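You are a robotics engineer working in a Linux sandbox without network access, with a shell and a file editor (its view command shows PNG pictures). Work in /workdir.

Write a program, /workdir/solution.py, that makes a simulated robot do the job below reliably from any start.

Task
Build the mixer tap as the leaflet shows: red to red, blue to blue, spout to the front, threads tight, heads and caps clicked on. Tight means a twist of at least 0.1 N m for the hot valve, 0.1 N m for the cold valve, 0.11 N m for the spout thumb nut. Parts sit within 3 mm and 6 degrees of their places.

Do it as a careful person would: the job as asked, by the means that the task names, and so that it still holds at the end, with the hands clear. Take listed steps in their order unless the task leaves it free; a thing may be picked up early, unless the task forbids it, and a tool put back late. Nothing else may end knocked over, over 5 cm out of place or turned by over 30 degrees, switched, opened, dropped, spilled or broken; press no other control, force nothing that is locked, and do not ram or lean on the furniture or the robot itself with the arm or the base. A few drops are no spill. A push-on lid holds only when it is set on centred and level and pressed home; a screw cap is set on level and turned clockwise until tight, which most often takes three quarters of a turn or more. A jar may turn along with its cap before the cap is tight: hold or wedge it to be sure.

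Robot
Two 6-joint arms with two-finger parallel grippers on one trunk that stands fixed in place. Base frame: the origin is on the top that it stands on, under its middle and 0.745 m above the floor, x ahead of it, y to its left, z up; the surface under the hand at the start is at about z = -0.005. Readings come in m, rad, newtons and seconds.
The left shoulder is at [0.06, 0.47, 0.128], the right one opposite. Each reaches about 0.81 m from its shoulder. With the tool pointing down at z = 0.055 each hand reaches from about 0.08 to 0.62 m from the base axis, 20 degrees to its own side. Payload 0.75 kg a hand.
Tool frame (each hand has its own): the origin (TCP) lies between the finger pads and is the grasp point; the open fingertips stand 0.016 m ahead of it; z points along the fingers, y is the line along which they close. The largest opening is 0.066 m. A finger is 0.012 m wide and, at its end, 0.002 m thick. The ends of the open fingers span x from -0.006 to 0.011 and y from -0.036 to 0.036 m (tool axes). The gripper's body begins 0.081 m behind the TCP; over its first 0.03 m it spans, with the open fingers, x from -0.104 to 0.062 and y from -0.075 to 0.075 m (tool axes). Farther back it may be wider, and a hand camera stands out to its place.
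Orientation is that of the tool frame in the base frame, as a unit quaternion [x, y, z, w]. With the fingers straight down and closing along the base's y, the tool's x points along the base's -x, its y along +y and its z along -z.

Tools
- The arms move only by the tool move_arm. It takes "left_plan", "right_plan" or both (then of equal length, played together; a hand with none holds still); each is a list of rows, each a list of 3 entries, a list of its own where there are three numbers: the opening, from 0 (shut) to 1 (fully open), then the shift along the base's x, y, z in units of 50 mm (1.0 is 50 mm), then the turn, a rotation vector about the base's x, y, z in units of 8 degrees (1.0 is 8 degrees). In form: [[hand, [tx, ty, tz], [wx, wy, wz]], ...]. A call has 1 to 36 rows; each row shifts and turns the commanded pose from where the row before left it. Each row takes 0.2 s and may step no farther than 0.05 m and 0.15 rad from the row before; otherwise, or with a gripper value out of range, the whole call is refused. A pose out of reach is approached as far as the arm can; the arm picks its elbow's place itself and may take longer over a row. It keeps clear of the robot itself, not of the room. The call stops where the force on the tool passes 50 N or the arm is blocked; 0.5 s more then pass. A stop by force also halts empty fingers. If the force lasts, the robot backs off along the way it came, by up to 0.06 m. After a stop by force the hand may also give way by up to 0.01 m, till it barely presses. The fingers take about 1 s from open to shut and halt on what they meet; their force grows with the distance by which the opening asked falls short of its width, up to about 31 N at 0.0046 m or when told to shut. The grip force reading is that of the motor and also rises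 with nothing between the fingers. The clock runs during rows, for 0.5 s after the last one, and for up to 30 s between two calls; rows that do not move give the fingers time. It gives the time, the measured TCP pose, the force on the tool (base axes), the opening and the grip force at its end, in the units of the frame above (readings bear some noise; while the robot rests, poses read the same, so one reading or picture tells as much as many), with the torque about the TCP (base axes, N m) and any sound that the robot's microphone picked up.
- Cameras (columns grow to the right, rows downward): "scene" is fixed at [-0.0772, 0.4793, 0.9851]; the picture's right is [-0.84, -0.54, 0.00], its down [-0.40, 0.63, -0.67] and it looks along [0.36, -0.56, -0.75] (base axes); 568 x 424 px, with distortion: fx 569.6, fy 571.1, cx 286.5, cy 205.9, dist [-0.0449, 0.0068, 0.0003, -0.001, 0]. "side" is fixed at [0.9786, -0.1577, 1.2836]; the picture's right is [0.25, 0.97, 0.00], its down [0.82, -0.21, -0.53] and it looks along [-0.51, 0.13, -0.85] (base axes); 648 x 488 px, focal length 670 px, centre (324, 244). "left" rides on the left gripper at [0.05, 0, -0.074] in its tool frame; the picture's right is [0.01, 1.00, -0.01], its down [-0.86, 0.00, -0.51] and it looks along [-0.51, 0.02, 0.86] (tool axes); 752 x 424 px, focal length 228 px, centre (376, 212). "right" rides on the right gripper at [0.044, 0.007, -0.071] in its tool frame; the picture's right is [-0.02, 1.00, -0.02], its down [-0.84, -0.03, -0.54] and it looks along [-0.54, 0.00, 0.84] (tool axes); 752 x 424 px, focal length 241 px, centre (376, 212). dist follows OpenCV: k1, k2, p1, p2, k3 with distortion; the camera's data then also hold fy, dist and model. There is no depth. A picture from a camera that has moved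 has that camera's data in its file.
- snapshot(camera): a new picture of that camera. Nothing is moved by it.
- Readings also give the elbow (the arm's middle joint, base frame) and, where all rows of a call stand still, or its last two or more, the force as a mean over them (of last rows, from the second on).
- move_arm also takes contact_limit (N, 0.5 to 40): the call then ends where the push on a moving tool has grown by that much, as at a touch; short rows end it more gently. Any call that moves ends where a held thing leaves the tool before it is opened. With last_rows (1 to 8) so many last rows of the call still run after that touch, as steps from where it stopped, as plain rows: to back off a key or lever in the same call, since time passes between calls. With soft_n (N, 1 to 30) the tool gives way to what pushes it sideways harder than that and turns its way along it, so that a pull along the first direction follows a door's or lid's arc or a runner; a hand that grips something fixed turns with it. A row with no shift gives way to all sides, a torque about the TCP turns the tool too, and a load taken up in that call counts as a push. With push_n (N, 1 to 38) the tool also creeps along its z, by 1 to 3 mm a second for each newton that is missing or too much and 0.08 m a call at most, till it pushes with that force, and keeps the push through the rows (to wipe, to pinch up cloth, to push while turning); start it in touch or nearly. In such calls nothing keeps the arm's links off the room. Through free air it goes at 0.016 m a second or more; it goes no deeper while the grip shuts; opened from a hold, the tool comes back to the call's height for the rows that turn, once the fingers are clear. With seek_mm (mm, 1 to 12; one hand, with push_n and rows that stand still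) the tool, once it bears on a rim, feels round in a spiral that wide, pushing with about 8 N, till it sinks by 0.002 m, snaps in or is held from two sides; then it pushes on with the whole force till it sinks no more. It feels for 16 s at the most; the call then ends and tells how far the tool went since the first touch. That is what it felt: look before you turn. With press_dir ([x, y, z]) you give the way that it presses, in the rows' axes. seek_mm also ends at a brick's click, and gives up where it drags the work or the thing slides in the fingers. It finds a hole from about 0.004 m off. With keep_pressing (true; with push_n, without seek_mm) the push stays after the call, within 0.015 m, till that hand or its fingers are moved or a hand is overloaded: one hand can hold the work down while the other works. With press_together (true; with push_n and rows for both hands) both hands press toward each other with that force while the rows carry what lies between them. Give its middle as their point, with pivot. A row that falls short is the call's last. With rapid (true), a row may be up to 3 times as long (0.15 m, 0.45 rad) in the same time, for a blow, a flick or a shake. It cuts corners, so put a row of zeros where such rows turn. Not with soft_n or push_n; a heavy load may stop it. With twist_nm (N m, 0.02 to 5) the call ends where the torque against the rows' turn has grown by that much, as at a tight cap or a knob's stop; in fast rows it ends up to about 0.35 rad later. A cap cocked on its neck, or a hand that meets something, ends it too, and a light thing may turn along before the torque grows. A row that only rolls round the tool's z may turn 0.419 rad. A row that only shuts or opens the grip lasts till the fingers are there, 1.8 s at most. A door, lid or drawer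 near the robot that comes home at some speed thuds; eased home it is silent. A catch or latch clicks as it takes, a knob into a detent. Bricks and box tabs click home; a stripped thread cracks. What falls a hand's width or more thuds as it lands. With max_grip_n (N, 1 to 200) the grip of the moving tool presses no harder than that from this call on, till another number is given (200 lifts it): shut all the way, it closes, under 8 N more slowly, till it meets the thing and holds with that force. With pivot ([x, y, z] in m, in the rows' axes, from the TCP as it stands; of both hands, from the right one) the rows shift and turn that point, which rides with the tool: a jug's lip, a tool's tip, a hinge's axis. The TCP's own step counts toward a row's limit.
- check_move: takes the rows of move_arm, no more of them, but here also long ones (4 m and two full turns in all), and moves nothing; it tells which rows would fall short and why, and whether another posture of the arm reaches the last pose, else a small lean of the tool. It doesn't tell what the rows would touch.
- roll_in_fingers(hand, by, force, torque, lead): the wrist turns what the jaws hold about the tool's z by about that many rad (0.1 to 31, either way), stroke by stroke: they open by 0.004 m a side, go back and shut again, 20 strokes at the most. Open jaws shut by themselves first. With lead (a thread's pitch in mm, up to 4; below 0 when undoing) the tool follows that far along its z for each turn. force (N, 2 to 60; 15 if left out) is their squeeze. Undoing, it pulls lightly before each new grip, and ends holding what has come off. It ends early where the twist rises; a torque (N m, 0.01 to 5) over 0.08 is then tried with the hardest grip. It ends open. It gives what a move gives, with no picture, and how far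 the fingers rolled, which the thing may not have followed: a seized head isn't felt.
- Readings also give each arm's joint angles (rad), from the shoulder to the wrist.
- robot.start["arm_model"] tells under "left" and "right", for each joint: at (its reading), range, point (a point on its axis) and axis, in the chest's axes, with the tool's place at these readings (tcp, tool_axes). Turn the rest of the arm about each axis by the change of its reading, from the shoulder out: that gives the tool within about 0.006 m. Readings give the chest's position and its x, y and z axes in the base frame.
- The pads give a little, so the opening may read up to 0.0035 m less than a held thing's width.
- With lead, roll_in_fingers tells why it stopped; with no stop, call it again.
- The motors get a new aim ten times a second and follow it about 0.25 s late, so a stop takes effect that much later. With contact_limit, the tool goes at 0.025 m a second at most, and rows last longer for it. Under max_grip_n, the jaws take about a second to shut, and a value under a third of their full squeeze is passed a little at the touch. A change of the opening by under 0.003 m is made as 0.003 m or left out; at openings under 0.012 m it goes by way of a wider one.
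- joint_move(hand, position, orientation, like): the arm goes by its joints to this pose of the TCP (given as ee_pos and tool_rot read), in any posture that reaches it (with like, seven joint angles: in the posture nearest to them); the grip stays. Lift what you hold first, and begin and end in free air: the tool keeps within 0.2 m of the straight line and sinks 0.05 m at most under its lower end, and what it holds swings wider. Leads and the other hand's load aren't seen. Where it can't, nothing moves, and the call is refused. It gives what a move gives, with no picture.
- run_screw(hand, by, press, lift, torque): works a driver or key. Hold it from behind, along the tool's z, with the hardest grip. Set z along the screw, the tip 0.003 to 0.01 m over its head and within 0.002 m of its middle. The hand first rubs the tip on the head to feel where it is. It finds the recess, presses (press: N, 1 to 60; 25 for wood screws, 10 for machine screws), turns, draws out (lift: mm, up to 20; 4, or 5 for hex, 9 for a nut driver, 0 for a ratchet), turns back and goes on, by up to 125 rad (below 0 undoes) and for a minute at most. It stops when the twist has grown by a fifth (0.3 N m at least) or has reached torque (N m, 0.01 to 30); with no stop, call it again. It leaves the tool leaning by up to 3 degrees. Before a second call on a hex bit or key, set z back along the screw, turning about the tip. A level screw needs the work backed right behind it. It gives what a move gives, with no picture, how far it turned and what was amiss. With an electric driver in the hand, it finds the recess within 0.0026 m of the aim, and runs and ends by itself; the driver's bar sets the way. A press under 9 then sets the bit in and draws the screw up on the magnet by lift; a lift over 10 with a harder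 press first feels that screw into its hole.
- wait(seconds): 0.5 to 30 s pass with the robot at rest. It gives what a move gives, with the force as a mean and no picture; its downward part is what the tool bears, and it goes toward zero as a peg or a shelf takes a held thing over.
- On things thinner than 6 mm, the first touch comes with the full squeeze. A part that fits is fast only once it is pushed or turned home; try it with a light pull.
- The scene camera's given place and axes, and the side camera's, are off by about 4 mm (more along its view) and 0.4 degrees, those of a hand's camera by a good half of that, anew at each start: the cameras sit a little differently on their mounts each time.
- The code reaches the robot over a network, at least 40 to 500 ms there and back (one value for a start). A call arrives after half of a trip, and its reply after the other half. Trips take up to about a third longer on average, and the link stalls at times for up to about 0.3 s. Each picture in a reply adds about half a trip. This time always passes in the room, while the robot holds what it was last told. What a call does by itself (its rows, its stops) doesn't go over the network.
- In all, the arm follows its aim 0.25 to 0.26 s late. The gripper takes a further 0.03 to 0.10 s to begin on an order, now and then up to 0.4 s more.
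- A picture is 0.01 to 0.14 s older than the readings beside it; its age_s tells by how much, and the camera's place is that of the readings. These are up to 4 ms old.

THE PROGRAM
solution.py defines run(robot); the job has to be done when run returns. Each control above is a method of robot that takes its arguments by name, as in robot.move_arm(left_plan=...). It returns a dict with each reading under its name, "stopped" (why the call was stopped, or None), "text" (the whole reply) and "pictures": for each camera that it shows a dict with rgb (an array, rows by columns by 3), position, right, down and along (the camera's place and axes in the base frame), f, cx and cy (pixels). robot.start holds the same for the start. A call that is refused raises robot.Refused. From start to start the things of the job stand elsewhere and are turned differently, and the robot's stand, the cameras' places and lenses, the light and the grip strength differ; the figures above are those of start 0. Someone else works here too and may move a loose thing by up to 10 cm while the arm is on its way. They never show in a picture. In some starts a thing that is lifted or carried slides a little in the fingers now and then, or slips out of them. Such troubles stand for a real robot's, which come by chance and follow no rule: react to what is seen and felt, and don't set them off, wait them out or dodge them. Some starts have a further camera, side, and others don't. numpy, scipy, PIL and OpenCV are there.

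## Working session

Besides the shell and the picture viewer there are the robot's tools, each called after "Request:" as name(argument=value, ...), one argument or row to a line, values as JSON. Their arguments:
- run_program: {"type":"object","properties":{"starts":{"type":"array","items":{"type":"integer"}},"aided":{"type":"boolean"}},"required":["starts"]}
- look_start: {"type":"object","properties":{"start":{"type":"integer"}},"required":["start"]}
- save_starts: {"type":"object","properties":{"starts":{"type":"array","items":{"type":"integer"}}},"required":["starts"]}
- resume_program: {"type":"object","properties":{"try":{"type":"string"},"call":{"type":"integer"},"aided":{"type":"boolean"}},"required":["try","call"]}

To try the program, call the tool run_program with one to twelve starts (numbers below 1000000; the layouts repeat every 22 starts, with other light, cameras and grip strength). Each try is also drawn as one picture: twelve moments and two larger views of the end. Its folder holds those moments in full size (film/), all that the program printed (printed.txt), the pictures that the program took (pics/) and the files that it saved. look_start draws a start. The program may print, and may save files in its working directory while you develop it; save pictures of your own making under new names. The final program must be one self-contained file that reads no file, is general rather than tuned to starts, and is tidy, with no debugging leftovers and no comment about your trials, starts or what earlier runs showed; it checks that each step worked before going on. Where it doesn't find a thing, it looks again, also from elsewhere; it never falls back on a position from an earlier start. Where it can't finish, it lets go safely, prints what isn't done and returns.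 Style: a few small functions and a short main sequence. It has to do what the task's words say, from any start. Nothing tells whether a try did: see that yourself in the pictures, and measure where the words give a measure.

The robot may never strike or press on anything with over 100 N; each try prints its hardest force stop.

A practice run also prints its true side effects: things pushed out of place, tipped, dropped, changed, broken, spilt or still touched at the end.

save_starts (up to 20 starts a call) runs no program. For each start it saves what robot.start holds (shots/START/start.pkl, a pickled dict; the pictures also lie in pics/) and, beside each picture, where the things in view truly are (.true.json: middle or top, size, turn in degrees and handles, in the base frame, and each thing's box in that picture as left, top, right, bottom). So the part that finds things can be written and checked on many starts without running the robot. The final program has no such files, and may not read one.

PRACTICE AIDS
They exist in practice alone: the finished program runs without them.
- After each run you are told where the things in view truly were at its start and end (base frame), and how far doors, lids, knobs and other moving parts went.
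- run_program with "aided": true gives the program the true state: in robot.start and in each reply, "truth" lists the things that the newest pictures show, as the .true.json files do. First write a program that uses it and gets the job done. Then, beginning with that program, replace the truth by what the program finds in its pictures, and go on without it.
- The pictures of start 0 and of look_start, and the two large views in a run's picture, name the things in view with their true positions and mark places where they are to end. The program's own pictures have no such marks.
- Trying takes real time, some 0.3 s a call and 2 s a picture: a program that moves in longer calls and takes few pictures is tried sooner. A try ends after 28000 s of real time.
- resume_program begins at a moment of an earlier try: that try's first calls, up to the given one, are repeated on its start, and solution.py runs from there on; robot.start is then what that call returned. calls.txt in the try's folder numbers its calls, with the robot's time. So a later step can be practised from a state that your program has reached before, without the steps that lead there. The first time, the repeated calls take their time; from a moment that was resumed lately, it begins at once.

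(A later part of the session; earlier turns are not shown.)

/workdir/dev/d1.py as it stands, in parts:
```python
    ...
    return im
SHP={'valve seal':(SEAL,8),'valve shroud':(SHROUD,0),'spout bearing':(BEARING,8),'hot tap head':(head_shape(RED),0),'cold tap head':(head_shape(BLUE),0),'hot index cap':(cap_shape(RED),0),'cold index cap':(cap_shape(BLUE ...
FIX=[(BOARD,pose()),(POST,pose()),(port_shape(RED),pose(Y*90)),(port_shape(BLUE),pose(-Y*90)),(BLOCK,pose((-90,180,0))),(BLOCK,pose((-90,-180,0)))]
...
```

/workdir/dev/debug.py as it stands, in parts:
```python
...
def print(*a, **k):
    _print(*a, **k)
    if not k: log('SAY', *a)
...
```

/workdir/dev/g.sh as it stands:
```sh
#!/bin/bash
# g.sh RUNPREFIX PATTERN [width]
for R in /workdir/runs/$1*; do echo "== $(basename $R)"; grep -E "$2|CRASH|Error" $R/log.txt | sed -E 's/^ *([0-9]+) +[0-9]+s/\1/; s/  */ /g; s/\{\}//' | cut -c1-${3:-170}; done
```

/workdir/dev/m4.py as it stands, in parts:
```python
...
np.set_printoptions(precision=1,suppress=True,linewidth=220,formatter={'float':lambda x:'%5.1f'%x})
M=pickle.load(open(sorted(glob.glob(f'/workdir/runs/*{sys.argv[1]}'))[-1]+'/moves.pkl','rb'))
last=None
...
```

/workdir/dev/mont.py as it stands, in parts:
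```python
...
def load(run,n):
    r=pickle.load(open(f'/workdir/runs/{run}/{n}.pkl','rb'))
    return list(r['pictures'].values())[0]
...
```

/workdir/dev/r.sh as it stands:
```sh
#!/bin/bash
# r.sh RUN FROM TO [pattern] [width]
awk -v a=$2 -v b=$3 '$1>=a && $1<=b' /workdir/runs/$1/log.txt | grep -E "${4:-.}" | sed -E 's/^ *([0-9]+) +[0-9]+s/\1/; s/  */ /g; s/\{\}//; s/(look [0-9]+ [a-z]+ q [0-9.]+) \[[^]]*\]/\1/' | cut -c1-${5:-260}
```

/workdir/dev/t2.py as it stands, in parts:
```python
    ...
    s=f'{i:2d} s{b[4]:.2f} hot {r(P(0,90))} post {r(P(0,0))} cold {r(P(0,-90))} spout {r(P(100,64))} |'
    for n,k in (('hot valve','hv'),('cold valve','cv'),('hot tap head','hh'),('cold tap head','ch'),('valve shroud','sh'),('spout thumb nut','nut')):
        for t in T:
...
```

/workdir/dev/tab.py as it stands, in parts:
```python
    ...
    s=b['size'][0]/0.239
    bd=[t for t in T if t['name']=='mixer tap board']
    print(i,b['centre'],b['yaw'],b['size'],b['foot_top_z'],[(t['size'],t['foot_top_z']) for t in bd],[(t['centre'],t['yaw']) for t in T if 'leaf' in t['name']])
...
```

```bash
cd /workdir; dev/r.sh 043_start8 262 375 "." 200; echo; dev/r.sh 043_start8 630 760 "inspect|sink|grip|sight|TRUE|SAY|!" 200
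```

```text
262 PRESS cold seal 0.3 F 24 
262 DONE cold seal
262 FINAL cold seal [ -1.4 -90.5 96.8] foot 94.8 tilt 4 yaw 210
262 PLAN hot valve [166.2 291.0 9.4 lean 105.6 to -49] cost 29.7 558.7 387.2 1405.3 left hand [22.6 0.0 10.4 lean 100.0 to 180] q [-0.4 0.7 1.2 0. 1.4 -2.8] to [0.0 90.0 88.4 lean 0.0 to 0] 4.5s
269 look 41 left q 0.87 tool [179.1 271.1 51.5]
269 sight [166.2 291.0 9.4 lean 105.6 to -49] -> [158.9 288.5 9.4 lean 108.1 to -50] q 0.64 hot valve
271 look 42 left q 0.83 tool [171.3 270.1 18.4]
271 sight [158.9 288.5 9.4 lean 108.1 to -50] -> [158.7 287.8 10.9 lean 106.4 to -50] q 0.58 hot valve
274 creep -0.1 1.4 4.4 | -0.8 0.6 1.3 | -0.2 0.4 0.5
276 grip 0.0 {'max_grip_n': 200} -> 31.3 33.0 tool [171.7 271.8 -1.5] scale 1.019
278 look 43 left q 0.81 tool [170.6 272.7 38.8]
278 inspect [21.8 -0.0 10.1 lean 100.1 to 180] -> [21.7 0.1 10.7 lean 99.9 to -180] q 0.62 0.64 open 31.3 at [157.5 288.1 51.9 lean 106.6 to -50]
282 REFUSED joint_move it found no way there; nothing moved
285 look 44 left q 0.62 tool [ 7.6 92. 155.5]
285 inspect [21.7 0.1 10.7 lean 99.9 to -180] -> [21.8 0.1 11.0 lean 100.0 to 180] q 0.54 0.54 open 31.1 at [1.3 88.3 132.1 lean 0.6 to 18]
289 creep 0.6 0.5 9.1 | 0.4 0.6 9.0 | -0.0 1.1 7.8 | -0.1 0.9 7.8
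290 look 45 left q 0.56 tool [ 5.9 94.4 134.4]
290 inspect [21.8 0.1 11.0 lean 100.0 to 180] -> [21.9 0.0 10.7 lean 99.6 to 180] q 0.56 0.55 open 31.1 at [0.0 91.0 111.1 lean 0.5 to -98]
292 creep 0.0 1.0 12.7 | -0.1 1.0 12.5 | -0.4 0.6 12.9
295 sink -0.2 0.5 22.9 | -0.5 0.3 23.1 | -0.5 -0.3 23.1 | -0.5 -0.3 23.0
297 look 46 left q 0.53 tool [ 8. 91.1 133.3]
297 inspect [21.9 0.0 10.7 lean 99.6 to 180] -> [22.1 -0.1 10.1 lean 98.6 to 180] q 0.54 0.55 open 31.1 at [2.6 87.9 109.9 lean 1.0 to -170]
305 creep 3.8 -0.5 4.8 | 4.2 0.4 4.3 | 3.3 1.5 4.3 | 3.0 2.1 4.6 | 2.5 2.4 4.3 | 1.4 1.6 3.8 | 1.1 1.4 3.9 | 1.0 1.1 4.2
306 look 47 left q 0.54 tool [ 6.4 94.4 131. ]
306 inspect [22.1 -0.1 10.1 lean 98.6 to 180] -> [22.2 -0.0 10.1 lean 98.7 to 179] q 0.54 0.53 open 30.8 at [0.8 90.6 107.6 lean 0.6 to 71]
308 creep -0.4 0.6 9.2 | -0.2 -0.3 9.3 | -0.2 -0.3 9.5
311 sink -0.1 -0.2 19.4 | -0.1 -0.2 19.4 | -0.5 0.1 19.5 | -0.5 -0.1 19.5
313 look 48 left q 0.55 tool [ 5.2 91.3 130.8]
313 inspect [22.2 -0.0 10.1 lean 98.7 to 179] -> [22.2 -0.0 10.3 lean 98.4 to 180] q 0.51 0.52 open 30.8 at [-0.9 87.8 107.4 lean 0.3 to 10]
317 creep -0.5 -2.1 3.6 | -0.8 -1.0 3.6 | -0.8 -1.0 3.6 | -1.0 -0.7 3.7
318 look 49 left q 0.56 tool [ 5.1 93. 130.2]
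318 inspect [22.2 -0.0 10.3 lean 98.4 to 180] -> [22.2 -0.2 10.5 lean 98.9 to 179] q 0.56 0.52 open 30.8 at [-1.2 89.2 106.8 lean 1.1 to 40]
320 creep -1.2 -2.0 8.4 | -1.3 -1.9 8.6 | -1.3 -1.8 8.6
323 sink -1.2 -1.9 18.6 | -1.0 -1.7 18.6 | -1.1 -1.6 18.6 | -1.6 -1.0 18.4
325 look 50 left q 0.56 tool [ 5.3 93.4 129.7]
325 inspect [22.2 -0.2 10.5 lean 98.9 to 179] -> [22.2 -0.1 10.4 lean 98.7 to 179] q 0.51 0.53 open 30.6 at [-1.2 89.7 106.4 lean 1.2 to 25]
328 creep -1.6 -0.5 3.9 | -1.7 -0.8 4.1 | -1.7 -1.1 4.0
329 look 51 left q 0.55 tool [ 4.4 92.5 130.8]
329 inspect [22.2 -0.1 10.4 lean 98.7 to 179] -> [22.2 0.1 10.6 lean 99.0 to 180] q 0.55 0.52 open 30.6 at [-1.9 88.7 107.3 lean 0.9 to 27]
331 creep -0.7 -1.2 8.9 | -0.4 -1.3 9.0 | -0.5 -1.2 9.0
334 sink -0.4 -1.2 19.0 | -0.9 -0.8 19.3 | -1.0 -0.8 19.3 | -1.0 -0.8 19.2
336 look 52 left q 0.55 tool [ 5.1 92.5 130.3]
336 inspect [22.2 0.1 10.6 lean 99.0 to 180] -> [22.2 -0.1 10.7 lean 99.4 to 180] q 0.53 0.54 open 30.6 at [-1.5 88.8 106.8 lean 1.5 to 23]
340 creep -2.2 -1.2 4.3 | -2.4 -1.6 4.5 | -2.3 -1.6 4.5 | -2.4 -1.5 4.6
341 look 53 left q 0.54 tool [ 3.7 92.3 131.3]
341 inspect [22.2 -0.1 10.7 lean 99.4 to 180] -> [22.3 -0.1 10.7 lean 99.5 to 180] q 0.54 0.54 open 30.6 at [-2.6 88.7 107.8 lean 1.1 to 31]
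343 creep -2.7 -0.1 9.4 | -2.6 -0.3 9.5 | -2.4 -0.8 9.5
346 sink -2.3 -0.7 19.5 | -2.0 -1.5 19.6 | -1.9 -1.6 19.7 | -1.9 -1.6 19.6
347 TRUE hot valve [ -0.6 89.7 136.1] foot 106.1 tilt 1 yaw 149
347 SAY hot valve: it does not go in
349 look 54 left q 0.56 tool [ 5.3 91.4 131.7]
349 inspect [22.3 -0.1 10.7 lean 99.5 to 180] -> [22.4 0.0 10.1 lean 97.8 to 180] q 0.49 0.54 open 30.6 at [-0.5 88.2 108.0 lean 0.8 to -134]
354 look 55 left q 0.63 tool [ -3.3 278.1 47.1]
354 inspect [22.4 0.0 10.1 lean 97.8 to 180] -> [22.5 -0.0 10.6 lean 99.5 to 180] q 0.59 0.60 open 30.4 at [13.5 261.2 54.1 lean 90.5 to 135]
359 creep 0.6 -0.4 9.2 | 0.1 0.1 5.6 | 0.1 0.1 3.0 | 0.5 -0.2 0.6 | 0.4 -0.3 -0.7
360 look 56 left q 0.59 tool [ -7. 276.5 14.8]
360 inspect [22.5 -0.0 10.6 lean 99.5 to 180] -> [22.5 0.0 10.5 lean 99.6 to 180] q 0.59 0.61 open 30.4 at [10.2 259.5 20.7 lean 88.4 to 135]
363 creep 0.2 -0.5 4.0 | 0.4 -0.7 1.4 | -0.1 0.0 0.6 | -0.4 0.1 -0.0
371 sink -0.4 0.2 1.0 | -0.4 0.2 1.0 | -0.3 0.1 1.0 | -0.3 0.0 0.9 | -0.2 -0.1 1.0 | -0.1 -0.1 0.9 | 0.0 -0.3 0.9 | 0.1 -0.5 0.9 | 0.1 -0.5 0.9
373 grip 46.4  -> 46.2 0.1 tool [ -7.5 277.7 10.7] scale 1.019
375 look 57 left q 0.59 tool [ -4.9 275.4 49.3]
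375 sight [10.1 259.6 16.8 lean 88.8 to 135] -> [5.3 265.3 20.5 lean 96.9 to 137] q 0.48 hot valve
375 PLAN hot valve [5.3 265.3 20.5 lean 96.9 to 137] cost 2.9 left hand [22.6 0.0 1.6 lean 80.0 to 180] q [-0.7 0. 2.3 -0. 0.6 0. ] to [0.0 90.0 88.4 lean 0.0 to 0] 0.8s

649 grip 0.0 {'max_grip_n': 200} -> 26.9 32.7 tool [ -0.7 -90.8 110.3] scale 1.018
666 grip 47.0  -> 46.9 0.1 tool [ 0. -91.5 109.5] scale 1.018
674 grip 0.0 {'max_grip_n': 200} -> 25.8 33.4 tool [ -0.2 -89.5 109.1] scale 1.018
691 grip 47.0  -> 46.7 0.2 tool [ -0.4 -90. 107.9] scale 1.018
698 grip 0.0 {'max_grip_n': 200} -> 25.5 33.5 tool [ -2.9 -90.3 107.9] scale 1.018
698 SAY cold valve: it is not on its thread
701 grip 41.5  -> 41.6 0.1 tool [ -4.2 -90.5 108.3] scale 1.018
704 grip 66.0  -> 65.5 0.0 tool [ -4.6 -90.6 147.2] scale 1.018
705 sight [-0.3 -89.6 89.3 lean 0.7 to -52] -> [0.3 -90.8 87.9 lean 0.5 to 169] q 0.70 cold valve
727 grip 0.0 {'max_grip_n': 200} -> 25.5 32.7 tool [ -1.3 -90. 109.7] scale 1.018
727 SAY cold valve: it is not on its thread
730 grip 41.5  -> 41.6 0.1 tool [ -2.3 -90.9 109.3] scale 1.018
733 grip 66.0  -> 65.5 0.0 tool [ -3.3 -92.1 149.6] scale 1.018
734 sight [0.3 -90.8 87.9 lean 0.5 to 169] -> [0.1 -90.7 86.9 lean 0.5 to 137] q 0.71 cold valve
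756 grip 0.0 {'max_grip_n': 200} -> 25.5 33.0 tool [ 0.1 -90. 109.9] scale 1.018
756 SAY cold valve: it is not on its thread
759 grip 41.5  -> 41.6 0.0 tool [ -0.7 -89.5 109.8] scale 1.018
```

```bash
cd /workdir; dev/r.sh 043_start11 330 530 "inspect|sink|grip|sight|TRUE|SAY|!|ROLL" 170
```

```text
342 ROLL 13 5 10 8 10 14 17 13 10 14 15 12 12 17 12
343 grip 47.0  -> 47.1 0.0 tool [ -0.7 90. 109.4] scale 1.032
352 grip 0.0 {'max_grip_n': 200} -> 26.2 33.2 tool [ -0.4 89.5 109.5] scale 1.032
368 ROLL 12 11 12 12 11 14 12 13 12 14 9 12 15 15 9
369 grip 47.0  -> 47.1 0.0 tool [ -0.8 89.6 108.6] scale 1.032
378 grip 0.0 {'max_grip_n': 200} -> 26.2 33.6 tool [ -0.1 89.9 107.6] scale 1.032
394 ROLL 9 13 17 15 14 14 12 14 13 13 13 10 13 12 7
395 grip 47.0  -> 47.1 0.0 tool [ 0. 89.3 106.7] scale 1.032
403 grip 0.0 {'max_grip_n': 200} -> 25.8 33.3 tool [ 0. 90.1 107.3] scale 1.032
403 SAY hot valve: it is not on its thread
406 grip 41.8  -> 42.2 0.0 tool [ 0.5 90.4 107.8] scale 1.032
409 grip 66.0  -> 66.1 0.1 tool [ 1.4 90.3 145.2] scale 1.032
410 sight [-0.6 89.4 88.4 lean 1.0 to -113] -> [-0.4 89.5 85.4 lean 1.1 to 63] q 0.64 hot valve
425 ROLL 13 10 10 11 9 11
431 grip 0.0 {'max_grip_n': 200} -> 25.8 32.9 tool [ 0.1 89.6 109.1] scale 1.032
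431 SAY hot valve: it is not on its thread
434 grip 41.8  -> 42.2 0.0 tool [ 0.1 89.6 109.1] scale 1.032
437 grip 66.0  -> 66.1 0.1 tool [ -0.1 90. 147. ] scale 1.032
438 sight [-0.4 89.5 85.4 lean 1.1 to 63] -> [-0.5 90.0 84.3 lean 1.3 to 35] q 0.64 hot valve
453 ROLL 12 9 11 11 11 11
459 grip 0.0 {'max_grip_n': 200} -> 25.8 33.2 tool [ -0.1 89.2 108.2] scale 1.032
459 SAY hot valve: it is not on its thread
462 grip 41.8  -> 42.2 0.0 tool [ 0.1 89. 108.2] scale 1.032
465 grip 66.0  -> 66.1 0.1 tool [ -0.6 90.5 149.6] scale 1.032
466 sight [-0.5 90.0 84.3 lean 1.3 to 35] -> [-0.4 90.0 84.0 lean 1.2 to 39] q 0.64 hot valve
482 ROLL 11 8 10 13 12 11
488 grip 0.0 {'max_grip_n': 200} -> 25.8 33.3 tool [ 0.3 89.9 109.6] scale 1.032
488 SAY hot valve: it is not on its thread
491 grip 41.8  -> 42.2 0.0 tool [ -0.1 90.6 109.7] scale 1.032
494 grip 66.0  -> 66.1 0.1 tool [ -0.1 90.6 149. ] scale 1.032
495 sight [-0.4 90.0 84.0 lean 1.2 to 39] -> [-0.4 89.7 84.3 lean 1.2 to 50] q 0.66 hot valve
512 ROLL 13 8 10 14 9 10
519 grip 0.0 {'max_grip_n': 200} -> 26.2 32.8 tool [ 0.1 89.4 108.8] scale 1.032
```

```bash
cd /workdir/dev; cat > mv.py <<'E'
# mv.py RUN [mm] : which things moved between views (base frame)
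import sys,pickle,glob,numpy as np
run=sorted(glob.glob(f'/workdir/runs/*{sys.argv[1]}'))[-1];last={};lim=float(sys.argv[2]) if len(sys.argv)>2 else 3
lo,hi=(map(int,sys.argv[3:5]) if len(sys.argv)>3 else (0,999))
for f in sorted(glob.glob(run+'/v*.pkl')):
    d=pickle.load(open(f,'rb'));out=[];n=int(f[-7:-4])
    for t in d['truth'] or []:
        c=np.array(t['centre'])*1e3;k=t['name']
        if k in('valve seal','valve shroud','mixer tap board'): continue
        if k in last and np.linalg.norm(c-last[k])>lim: out.append('%s %s'%(k.replace('spout ','').replace('index ','').replace('tap ',''),np.round(c-last[k]).astype(int).tolist()));last[k]=c
        last.setdefault(k,c)
    if out and lo<=n<=hi: print(n,*out)
E
python mv.py 043_start8 3 0 75; python - <<'E'
import numpy as np
np.set_printoptions(precision=2,suppress=True,linewidth=200)
K=np.loadtxt('/workdir/runs/043_start8/k.txt');L=K[K[:,0]>0]
print(L[6:30,1:16])
E
```

```text
19 bearing [1, 3, 0] hot cap [1, 3, 0] cold head [2, 3, 0] cold cap [1, 3, 0] thumb nut [1, 4, 0] mixer body [2, 3, 0]
43 hot valve [-2, 1, 41]
44 hot valve [-170, -192, 121]
45 hot valve [-2, 2, -21]
46 hot valve [3, -3, -1]
47 hot valve [-2, 3, -2] cold cap [-2, -3, 0]
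48 hot valve [-1, -3, -1]
55 hot valve [-19, 195, -84]
56 hot valve [-3, -1, -32]
57 swivel spout [3, 2, 0] hot valve [-5, 3, -9]
60 hot valve [-1, -1, 45]
61 hot valve [29, -196, 103]
62 hot valve [0, 1, -26]
63 hot valve [0, 0, -15]
69 hot valve [-1, 1, -3]
[[-0.95  0.54  1.06  0.01  1.59 -0.8  -0.95  0.52  1.05  0.01  1.59 -0.8  -7.2   9.6  -2.8 ]
 [-0.95  0.54  1.14  0.01  1.51 -0.8  -0.95  0.51  1.14  0.01  1.5  -0.81  5.8  -7.5   2.1 ]
 [-0.95  0.54  1.16  0.01  1.5  -0.8  -0.95  0.51  1.15  0.01  1.49 -0.81  6.   -8.6   0.9 ]
 [-0.95  0.54  1.16  0.01  1.49 -0.8  -0.95  0.51  1.16  0.01  1.48 -0.81  4.9  -6.3   1.2 ]
 [-0.95  0.54  1.17  0.01  1.48 -0.81 -0.95  0.51  1.17  0.01  1.48 -0.81  4.9  -5.9   1.3 ]
 [-0.95  0.54  1.17  0.01  1.48 -0.81 -0.95  0.52  1.16  0.01  1.48 -0.8  -0.8   1.5  -0.9 ]
 [-0.95  0.54  1.17  0.01  1.48 -0.81 -0.95  0.52  1.16  0.01  1.48 -0.8   0.3   0.    0.6 ]
 [-0.95  0.54  1.17  0.01  1.48 -0.81 -0.95  0.52  1.16  0.01  1.48 -0.8  -4.6   7.6  -0.5 ]
 [-0.95  0.54  1.17  0.01  1.48 -0.81 -0.95  0.52  1.16  0.01  1.48 -0.8  -1.4   3.2  -1.6 ]
 [-0.95  0.53  1.05  0.01  1.61 -0.81 -0.95  0.5   1.03  0.01  1.61 -0.8  -0.2  -0.9  -3.9 ]
 [-0.95  0.53  1.    0.01  1.67 -0.81 -0.95  0.52  0.99  0.    1.67 -0.8  -5.8   8.   -3.  ]
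 [-0.95  0.53  1.07  0.01  1.58  0.8  -0.95  0.5   1.07  0.01  1.58  0.81  7.2  -8.5   2.2 ]
 [-0.95  0.53  1.15  0.    1.5   0.8  -0.95  0.52  1.14 -0.    1.51  0.8   0.4  -1.4   3.5 ]
 [-0.95  0.53  1.16 -0.    1.49  0.81 -0.94  0.53  1.15 -0.    1.5   0.81  0.6  -1.6   2.7 ]
 [-0.95  0.54  1.16  0.    1.49  0.81 -0.94  0.53  1.16 -0.    1.49  0.81 -1.6  -1.    3.4 ]
 [-0.95  0.54  1.16 -0.    1.49  0.81 -0.94  0.53  1.16 -0.    1.48  0.81  1.   -1.6   3.2 ]
 [-0.95  0.54  1.17 -0.    1.48  0.81 -0.94  0.53  1.16 -0.    1.48  0.81  1.5  -4.3   3.9 ]
 [-0.95  0.54  1.17 -0.    1.49  0.81 -0.95  0.52  1.16 -0.    1.49  0.8  -3.8   4.6  -1.6 ]
 [-0.95  0.54  1.17  0.    1.49  0.81 -0.95  0.52  1.16 -0.    1.49  0.8  -6.3   7.1   0.5 ]
 [-0.95  0.54  1.17  0.    1.49  0.81 -0.95  0.52  1.16  0.    1.49  0.8  -5.8   7.6   1.1 ]
 [-0.95  0.54  1.17  0.    1.49  0.81 -0.95  0.52  1.16  0.    1.49  0.8  -1.7   3.4  -0.7 ]
 [-0.95  0.54  1.04  0.    1.62  0.81 -0.95  0.5   1.03  0.    1.62  0.8  -1.2   0.5  -4.9 ]
 [-0.95  0.53  1.03  0.01  1.62 -0.   -0.95  0.5   1.02  0.    1.62 -0.01  5.6  -8.    0.8 ]
 [-0.95  0.53  1.11  0.01  1.55 -0.   -0.95  0.5   1.1   0.01  1.55 -0.    6.9  -9.6   1.5 ]]
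```

View /workdir/runs/043_start8/film.png

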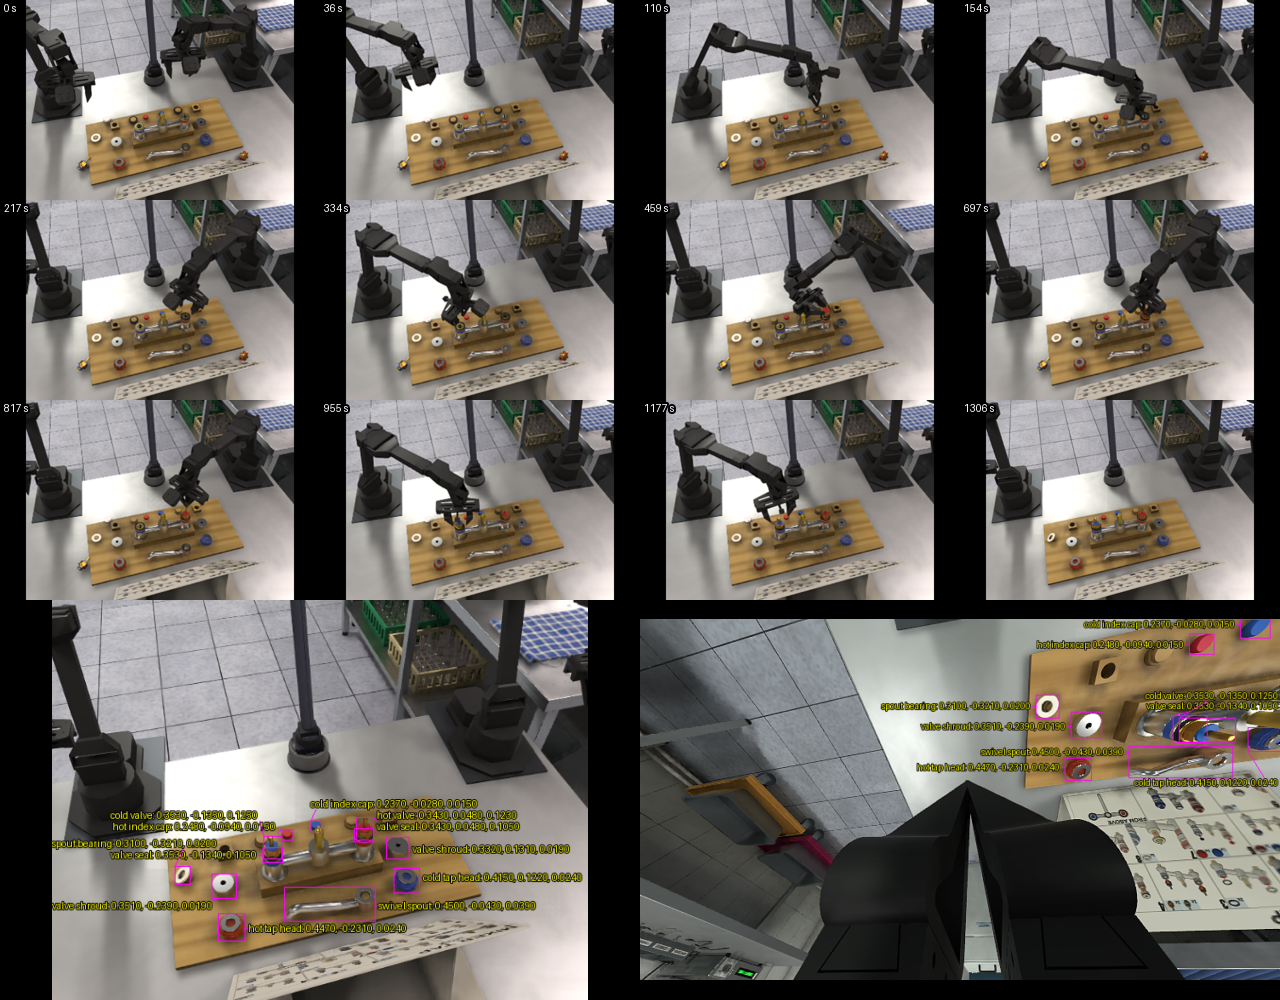

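```bash
cd /workdir/dev; python mv.py 043_start8 3 75 200; cd ..; dev/r.sh 043_start8 587 650 "." 170; dev/r.sh 043_start8 945 999 "." 170
```

```text
76 cold valve [-2, -1, 42]
77 cold valve [-58, 230, 116]
78 cold valve [0, 0, -28]
79 cold valve [0, 0, -15]
587 PRESS hot valve 2.5 F 19 
587 DONE hot valve
587 FINAL hot valve [ -1.2 90.6 113.5] foot 83.6 tilt 0 yaw 69
587 PLAN cold valve [67.0 -336.8 7.3 lean 93.6 to 137] cost 3.2 right hand [22.6 0.0 1.6 lean 80.0 to 180] q [ 0.4 0.2 2. -0.3 0.8 1.3] to [0.0 -90.0 88.4 lean 0.0 to 0] 
592 look 74 right q 0.85 tool [ 46.7 -315.3 54.8]
592 sight [67.0 -336.8 7.3 lean 93.6 to 137] -> [66.3 -338.5 6.9 lean 92.6 to 134] q 0.65 cold valve
594 look 75 right q 0.89 tool [ 50.9 -323.2 22.3]
594 sight [66.3 -338.5 6.9 lean 92.6 to 134] -> [66.5 -339.1 5.9 lean 92.2 to 134] q 0.64 cold valve
599 creep 0.8 -0.1 8.8 | -0.2 -0.4 4.4 | 0.7 0.3 1.9 | 0.0 0.1 0.8 | 0.1 0.2 -0.1
601 grip 0.0 {'max_grip_n': 200} -> 29.2 33.5 tool [ 51.5 -323.3 -0.5] scale 1.018
603 look 76 right q 0.86 tool [ 48.9 -324.7 41.1]
603 inspect [22.7 0.2 1.7 lean 80.0 to -180] -> [22.8 0.1 0.7 lean 79.6 to -180] q 0.70 0.70 open 29.2 at [64.2 -340.7 46.6 lean 91.6 to 134]
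608 look 77 right q 0.69 tool [ 4.8 -92.2 153.9]
608 inspect [22.8 0.1 0.7 lean 79.6 to -180] -> [22.8 0.1 0.2 lean 79.1 to -180] q 0.69 0.34 open 29.2 at [1.1 -90.1 131.5 lean 0.4 to 140]
611 creep 0.3 0.4 7.3 | -0.0 -0.4 4.1 | -0.3 -0.1 0.4
612 look 78 right q 0.69 tool [ 3.9 -92.4 126.6]
612 inspect [22.8 0.1 0.2 lean 79.1 to -180] -> [22.9 0.1 0.5 lean 79.6 to -180] q 0.69 0.66 open 29.2 at [-0.4 -90.1 104.2 lean 0.7 to -10]
616 creep -0.4 -0.1 5.8 | 0.0 0.7 3.2 | 0.0 0.6 0.2 | 0.0 0.6 0.2 | -0.1 0.2 -0.3
623 sink -0.1 0.2 9.7 | -0.2 -0.0 7.9 | -0.3 0.3 3.3 | -0.3 0.4 1.3 | -0.3 0.4 1.3 | -0.3 0.3 1.3 | -0.3 0.3 1.3 | -0.2 0.3 1.3
625 grip 45.2  -> 45.3 0.1 tool [ 4.1 -92. 112.1] scale 1.018
627 look 79 right q 0.77 tool [-12.4 -82.1 133.6]
627 sight [-0.0 -89.7 89.7 lean 0.2 to -39] -> [-0.3 -89.6 89.3 lean 0.7 to -52] q 0.67 cold valve
627 TRUE cold valve [ -0.4 -89.6 117.4] foot 87.5 tilt 0 yaw 206
632 look 80 right q 0.73 tool [ 0.2 -86.9 146.5]
634 look 81 right q 0.70 tool [ 0.7 -89.8 124. ]
637 creep 0.7 0.2 9.1 | 0.6 -0.7 5.3 | 0.4 -0.8 3.2 | 0.2 -0.2 0.5
644 ROLL 6 8 6 9 7 9
645 look 82 right q 0.76 tool [ -1.7 -90.8 115.1]
647 creep -1.7 -0.8 5.2 | 0.6 1.1 3.8 | 0.1 -0.3 0.2
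649 grip 0.0 {'max_grip_n': 200} -> 26.9 32.7 tool [ -0.7 -90.8 110.3] scale 1.018
950 ROLL 10 9 10 10 8 11
951 look 120 right q 0.78 tool [ -1. -91.3 115. ]
954 creep -1.0 -1.3 5.1 | 0.8 1.0 4.2 | 0.9 0.6 1.2 | -0.6 -0.7 -0.1
956 grip 0.0 {'max_grip_n': 200} -> 25.5 33.3 tool [ -0.6 -89.7 109.8] scale 1.018
956 SAY cold valve: it is not on its thread
956 FAILED cold valve
956 FINAL cold valve [ 1.2 -90.6 115.5] foot 85.5 tilt 0 yaw 79
958 ! joint_move ['stopped (right hand): the held thing left the tool; the commanded pose is now the measured one']
959 ! joint_move ['heard: thud, thud']
960 SAY Not done: cold valve, hot shroud, cold shroud, hot head, cold head, hot cap, cold cap, bearing, spout, thumb nut
960 END real 1762 s, cpu 100 s
```

```bash
cd /workdir/dev; python - <<'E'
import numpy as np,pickle
np.set_printoptions(precision=2,suppress=True,linewidth=200)
f=open('/workdir/runs/043_start8/ck.pkl','rb')
while True:
    c=pickle.load(f)
    if 278<=c[0]<=296: a=c[3][0];print(c[0],a['q'],a['aim'],a['force'])
    if c[0]>296: break
E
cd ..; dev/g.sh 043_start11 "nut" 200 | tail -50
```

```text
278 [-0.45  0.69  1.1   0.04  1.51 -2.81] [-0.45  0.65  1.08  0.05  1.52 -2.8 ] [ 0.1  0.  -5.4]
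279 [-0.45  0.56  0.48  0.05  1.98 -2.79] [-0.45  0.55  0.46  0.05  1.98 -2.78] [-13.    5.6  -8.9]
280 [-0.67  0.61  0.62  0.45  1.99 -1.75] [-0.67  0.57  0.62  0.46  1.98 -1.74] [ 5.6 -4.  -0.3]
281 [-0.89  0.66  0.76  0.85  2.   -0.7 ] [-0.89  0.61  0.76  0.87  1.98 -0.7 ] [ 3.6 -6.5 -1.4]
282 [-1.12  0.67  0.92  1.26  1.98  0.33] [-1.12  0.65  0.91  1.28  1.98  0.34] [ 0.9 -2.8  1. ]
282 [-1.12  0.67  0.92  1.26  1.98  0.33] [-1.12  0.65  0.91  1.28  1.98  0.34] [ 0.9 -2.8  1. ]
283 [-1.34  0.7   1.06  1.67  1.98  1.38] [-1.34  0.7   1.06  1.69  1.99  1.39] [ 0.7 -0.3  0.8]
284 [-1.34  0.89  1.17  1.56  2.    1.09] [-1.34  0.88  1.17  1.57  2.    1.08] [0.4 0.8 1.1]
285 [-1.34  0.89  1.17  1.56  2.    1.09] [-1.34  0.88  1.17  1.57  2.    1.08] [0.4 0.8 1.1]
286 [-1.34  0.93  1.18  1.55  2.    1.04] [-1.34  0.92  1.18  1.55  2.01  1.03] [ 1.1 -1.2  2.5]
287 [-1.34  0.93  1.18  1.55  2.01  1.04] [-1.35  0.93  1.17  1.55  2.01  1.03] [0.1 9.4 6.3]
288 [-1.34  0.93  1.17  1.55  2.01  1.04] [-1.35  0.93  1.16  1.55  2.01  1.03] [-2.5 13.6  9.3]
289 [-1.34  0.94  1.17  1.55  2.01  1.04] [-1.35  0.94  1.16  1.55  2.01  1.03] [-4.3 15.8 11.2]
290 [-1.34  0.93  1.17  1.55  2.01  1.05] [-1.35  0.94  1.16  1.55  2.01  1.03] [-4.3 15.8 11.2]
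291 [-1.34  0.94  1.16  1.55  2.02  1.04] [-1.35  0.95  1.15  1.55  2.01  1.03] [-3.7 17.4 15.4]
292 [-1.34  0.94  1.16  1.55  2.02  1.05] [-1.35  0.96  1.15  1.55  2.01  1.02] [-4.1 14.6 17.3]
293 [-1.34  0.95  1.15  1.55  2.02  1.05] [-1.35  0.97  1.15  1.54  2.01  1.02] [-5.1 17.2 21.4]
294 [-1.34  0.95  1.14  1.55  2.03  1.05] [-1.35  0.98  1.14  1.54  2.01  1.01] [-5.7 19.8 24.3]
295 [-1.34  0.95  1.14  1.55  2.03  1.05] [-1.35  0.96  1.15  1.55  2.01  1.03] [-2.8  5.8 16.8]
296 [-1.34  0.93  1.18  1.55  1.99  1.03] [-1.35  0.91  1.18  1.55  1.99  1.02] [  4.2 -12.5   1.3]
1378 sight [-23.9 -288.9 18.4 lean 104.7 to -90] -> [-23.6 -294.0 18.2 lean 115.3 to -90] q 0.64 thumb nut
1380 sight [-23.6 -294.0 18.2 lean 115.3 to -90] -> [-23.3 -294.3 18.0 lean 117.8 to -90] q 0.36 thumb nut
1386 TRUE thumb nut [ 107.8 -243.4 9.5] foot 0.3 tilt 0 yaw -59
1386 SAY thumb nut: the fingers missed it
1393 sight [-23.3 -294.3 18.0 lean 117.8 to -90] -> [-22.8 -296.3 16.8 lean 132.4 to -90] q 0.61 thumb nut
1393 PLAN thumb nut [-22.8 -296.3 16.8 lean 132.4 to -90] cost 6.3 right hand [6.0 0.0 5.5 lean 90.0 to 180] q [-0.3 -0. 2.6 -2.3 -1. 0.6] to [0.0 0.0 142.1 lean 0.0 to 0] 2.3s
1398 sight [-22.8 -296.3 16.8 lean 132.4 to -90] -> [-22.7 -312.6 16.0 lean 142.6 to -90] q 0.77 thumb nut
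1400 sight [-22.7 -312.6 16.0 lean 142.6 to -90] -> [-23.5 -311.9 16.1 lean 146.8 to -91] q 0.47 thumb nut
1407 TRUE thumb nut [ 107.8 -243.4 9.5] foot 0.3 tilt 0 yaw -59
1407 SAY thumb nut: the fingers missed it
1414 sight [-23.5 -311.9 16.1 lean 146.8 to -91] -> [-23.5 -315.1 11.0 lean 155.7 to -90] q 0.77 thumb nut
1414 PLAN thumb nut [-23.5 -315.1 11.0 lean 155.7 to -90] cost inf inf 14.6 11.1 3.8 14.9 5.7 14.7 9.3 12.3 20.6 23.7 32.9 32.9 inf 61.4 4.4 3.3 5.0 2.7 53.5 1269.4 1290.6 1289.7 1265.9 inf 5.8 3.2 5.
1420 sight [-23.5 -315.1 11.0 lean 155.7 to -90] -> none q 0.16 thumb nut
1420 TRUE thumb nut [ 107.8 -243.4 9.5] foot 0.3 tilt 0 yaw -59
1420 SAY thumb nut: it is not where it should be
1462 IDENT thumb nut 16 95 0.88 [-83.2 -453.8 1.2 lean 51.1 to 180] 12s
1462 IDENT thumb nut 16 1 0.49 [104.8 -245.6 1.0 lean 0.4 to -169] 2s
1462 FOUND thumb nut [-83.2 -453.8 1.2 lean 51.1 to 180]
1462 TRUE thumb nut [ 107.8 -243.4 9.5] foot 0.3 tilt 0 yaw -59
1462 PLAN thumb nut [-83.2 -453.8 1.2 lean 51.1 to 180] cost 1.4 right hand [4.9 0.0 1.3 lean 60.0 to 180] q [-0.4 -0.3 2.6 -0.1 1. -0.3] to [0.0 0.0 142.1 lean 0.0 to 0] 2.8s
1466 sight [-83.2 -453.8 1.2 lean 51.1 to 180] -> none q 0.22 thumb nut
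1466 TRUE thumb nut [ 107.8 -243.4 9.5] foot 0.3 tilt 0 yaw -59
1466 SAY thumb nut: it is not where it should be
1508 IDENT thumb nut 16 95 0.68 [153.1 275.2 5.9 lean 98.9 to 179] 11s
1508 IDENT thumb nut 16 1 0.52 [105.2 -245.4 -0.1 lean 0.9 to -156] 1s
1508 FOUND thumb nut [153.1 275.2 5.9 lean 98.9 to 179]
1508 TRUE thumb nut [ 107.8 -243.4 9.5] foot 0.3 tilt 0 yaw -59
1508 PLAN thumb nut [153.1 275.2 5.9 lean 98.9 to 179] cost 3.3 left hand [6.0 0.0 5.5 lean 90.0 to 180] q [-0.7 0.3 1.8 0.2 0.8 -0.8] to [0.0 0.0 142.1 lean 0.0 to 0] 1.1s
1514 sight [153.1 275.2 5.9 lean 98.9 to 179] -> [148.6 274.7 5.8 lean 99.5 to 179] q 0.36 thumb nut
1516 sight [148.6 274.7 5.8 lean 99.5 to 179] -> [146.8 274.7 5.6 lean 100.5 to 179] q 0.27 thumb nut
1523 TRUE thumb nut [ 107.8 -243.4 9.5] foot 0.3 tilt 0 yaw -59
1523 SAY thumb nut: the fingers missed it
1530 sight [146.8 274.7 5.6 lean 100.5 to 179] -> [152.1 274.8 6.4 lean 118.4 to -180] q 0.62 thumb nut
1530 PLAN thumb nut [152.1 274.8 6.4 lean 118.4 to -180] cost 5.5 left hand [6.0 0.0 5.5 lean 90.0 to 180] q [-0.8 0.3 2.1 0.7 0.6 -1.4] to [0.0 0.0 142.1 lean 0.0 to 0] 1.1s
1533 sight [152.1 274.8 6.4 lean 118.4 to -180] -> [149.2 275.4 6.3 lean 119.0 to -179] q 0.43 thumb nut
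1535 sight [149.2 275.4 6.3 lean 119.0 to -179] -> none q 0.23 thumb nut
1535 TRUE thumb nut [ 106.9 -244.4 9.5] foot 0.3 tilt 0 yaw -59
1535 SAY thumb nut: it is not where it should be
1576 IDENT thumb nut 16 95 0.92 [-86.8 -463.4 -1.9 lean 51.9 to 179] 12s
1576 IDENT thumb nut 16 1 0.45 [104.4 -245.4 1.1 lean 0.3 to 131] 1s
1576 FOUND thumb nut [-86.8 -463.4 -1.9 lean 51.9 to 179]
1576 TRUE thumb nut [ 106.9 -244.4 9.5] foot 0.3 tilt 0 yaw -59
1576 PLAN thumb nut [-86.8 -463.4 -1.9 lean 51.9 to 179] cost 3.7 right hand [4.9 0.0 1.3 lean 60.0 to 180] q [-0.4 -0.3 2.7 -0.1 0.9 -0.4] to [0.0 0.0 142.1 lean 0.0 to 0] 2.1s
1580 sight [-86.8 -463.4 -1.9 lean 51.9 to 179] -> [-105.9 -452.9 -1.8 lean 53.7 to 178] q 0.31 thumb nut
1582 sight [-105.9 -452.9 -1.8 lean 53.7 to 178] -> none q 0.23 thumb nut
1582 TRUE thumb nut [ 106.9 -244.4 9.5] foot 0.3 tilt 0 yaw -59
1582 SAY thumb nut: it is not where it should be
1582 FAILED thumb nut
1582 FINAL thumb nut [ 106.9 -244.4 9.5] foot 0.3 tilt 0 yaw -59
1585 SAY Not done: spout, thumb nut
```

```bash
cd /workdir; N=$(grep -m1 "PLAN thumb" runs/043_start11/log.txt | awk '{print $1}'); dev/r.sh 043_start11 $N $((N+70)) "sight|creep|grip|SAY|IDENT|inspect|!|PLAN|TRUE" 190;  dev/r.sh 043_start11 $N $((N+22)) look; grep -m1 "IDENT thumb" runs/043_start13/log.txt; N=$(grep -m1 "PLAN thumb" runs/043_start13/log.txt | awk '{print $1}'); dev/r.sh 043_start13 $N $((N+400)) "IDENT|PLAN" 90; dev/r.sh 043_start13 $N $((N+50)) "look|TRUE" 90
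```

```text
1224 TRUE spout [-69.6 0.2 124.5] foot 91.6 tilt 2 yaw 0
1224 PLAN thumb nut [106.9 -244.2 0.7 lean 0.7 to -109] cost 0.9 right hand [-2.5 0.0 -3.0 lean 0.0 to 180] q [ 0.4 0.2 2. 0. 1. -0.1] to [0.0 0.0 142.1 lean 0.0 to 0] 2.1s
1228 sight [106.9 -244.2 0.7 lean 0.7 to -109] -> [108.0 -243.9 0.3 lean 0.7 to -113] q 0.64 thumb nut
1230 sight [108.0 -243.9 0.3 lean 0.7 to -113] -> [108.3 -244.1 0.1 lean 0.7 to -118] q 0.62 thumb nut
1234 creep -0.0 1.6 8.3 | 0.2 1.5 5.7 | 0.0 0.5 3.0 | 0.0 -0.1 0.3
1236 grip 0.0 {'max_grip_n': 200} -> 34.2 32.8 tool [ 110.5 -243.3 3.1] scale 1.032
1237 ! move_arm ['stopped in row 9 (right hand): the held thing left the tool; the commanded pose is now the measured one']
1238 inspect [-2.3 -0.0 -3.0 lean 0.2 to 105] -> [-2.3 -0.0 -3.0 lean 0.2 to 105] q 0.82 0.62 open 0.0 at [107.9 -244.9 44.3 lean 0.6 to -122]
1238 TRUE thumb nut [ 109.8 -242.5 9.5] foot 0.3 tilt 0 yaw -59
1238 SAY thumb nut: it left the fingers
1241 grip 16.0  -> 16.0 0.1 tool [ 111.3 -243. 47.2] scale 1.032
1279 IDENT thumb nut 16 95 0.85 [29.5 289.9 18.8 lean 100.9 to 89] 11s
1279 IDENT thumb nut 16 1 0.52 [104.6 -245.6 0.9 lean 1.1 to -169] 1s
1279 TRUE thumb nut [ 107.8 -243.4 9.5] foot 0.3 tilt 0 yaw -59
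1279 PLAN thumb nut [29.5 289.9 18.8 lean 100.9 to 89] cost 3.4 left hand [6.0 0.0 5.5 lean 90.0 to 180] q [-0.7 0. 2.2 -0.2 0.8 1. ] to [0.0 0.0 142.1 lean 0.0 to 0] 1.2s
1285 sight [29.5 289.9 18.8 lean 100.9 to 89] -> [31.4 288.7 18.7 lean 112.4 to 89] q 0.55 thumb nut
1287 sight [31.4 288.7 18.7 lean 112.4 to 89] -> none q 0.37 thumb nut
1287 TRUE thumb nut [ 107.8 -243.4 9.5] foot 0.3 tilt 0 yaw -59
1287 SAY thumb nut: it is not where it should be
1290 grip 60.1  -> 60.0 0.1 tool [ 32.5 291. 33.3] scale 1.032
1224 look 145 right q 0.73 tool [-61.2 -0.6 166.3]
1228 look 146 right q 0.78 tool [ 111.5 -243.2 61.6]
1230 look 147 right q 0.82 tool [ 111.5 -243.4 27. ]
  38    51s IDENT thumb nut 16 1 0.31 [39.7 -142.1 -1.4 lean 0.7 to -176] 3s
1109 PLAN thumb nut [39.7 -142.1 -1.4 lean 0.7 to -176] cost 3.1 right hand [0.4 0.0 -2.5 
1156 IDENT thumb nut 16 95 0.74 [1.5 290.2 16.4 lean 91.7 to 88] 10s
1156 IDENT thumb nut 16 1 0.33 [-73.6 99.1 -0.7 lean 0.3 to 121] 1s
1156 PLAN thumb nut [1.5 290.2 16.4 lean 91.7 to 88] cost 2.7 left hand [5.9 0.0 4.0 lean 
1203 IDENT thumb nut 16 95 0.89 [-248.2 84.6 6.7 lean 106.5 to 92] 13s
1203 IDENT thumb nut 16 1 0.31 [-72.1 102.4 1.5 lean 0.1 to 47] 1s
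1203 PLAN thumb nut [-248.2 84.6 6.7 lean 106.5 to 92] cost 5.9 left hand [6.0 0.0 5.5 lea
1250 IDENT thumb nut 16 95 0.86 [-21.1 -289.0 18.6 lean 100.4 to -91] 12s
1250 IDENT thumb nut 16 1 0.30 [-62.4 77.3 0.4 lean 0.8 to -38] 1s
1250 PLAN thumb nut [-21.1 -289.0 18.6 lean 100.4 to -91] cost 3.7 right hand [5.9 0.0 4.0
1268 PLAN thumb nut [-26.1 -299.5 19.5 lean 117.8 to -93] cost 5.5 right hand [5.9 0.0 4.0
1288 PLAN thumb nut [-31.4 -299.4 21.1 lean 145.3 to -91] cost 20.7 626.4 15.4 23.3 11.0 1
1308 PLAN thumb nut [-34.5 -287.7 22.6 lean 137.4 to -90] cost 8.9 right hand [6.0 0.0 5.5
1328 PLAN thumb nut [-33.8 -308.2 22.5 lean 157.2 to -91] cost inf inf 37.1 17.6 23.2 6.9 
1391 IDENT thumb nut 16 95 0.72 [-153.1 -269.9 10.6 lean 83.2 to 1] 10s
1391 IDENT thumb nut 16 1 0.42 [150.3 -257.4 -12.3 lean 0.7 to -127] 1s
1391 PLAN thumb nut [-153.1 -269.9 10.6 lean 83.2 to 1] cost 2.9 right hand [5.9 0.0 4.0 l
1109 look 131 right q 0.71 tool [-62.8 0.2 161. ]
1109 TRUE spout [-70.6 1.9 125.4] foot 92.8 tilt 2 yaw -1
1113 look 132 right q 0.74 tool [ 49.1 -150.5 54.1]
1113 TRUE thumb nut [ 149. -256.3 1.5] foot -7.5 tilt 38 yaw 50
1122 look 133 left q 0.73 tool [ -0.7 99.3 200. ]
1126 look 134 left q 0.71 tool [-125.5 201.2 202.1]
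1130 look 135 left q 0.75 tool [-63. 280.1 202.1]
1133 look 136 left q 0.81 tool [ 60.8 303.3 198.2]
1136 look 137 left q 0.72 tool [113.3 208. 198.1]
1142 look 138 right q 0.74 tool [ -29.5 -141.6 200.9]
1146 look 139 right q 0.64 tool [-123.4 -222.7 201.3]
1149 look 140 right q 0.79 tool [ -82.8 -298.7 200.8]
1153 look 141 right q 0.75 tool [ 44.9 -308.1 198.3]
1156 look 142 right q 0.72 tool [ 124.3 -191.7 197.6]
1156 TRUE thumb nut [ 149. -256.3 1.5] foot -7.5 tilt 38 yaw 50
```

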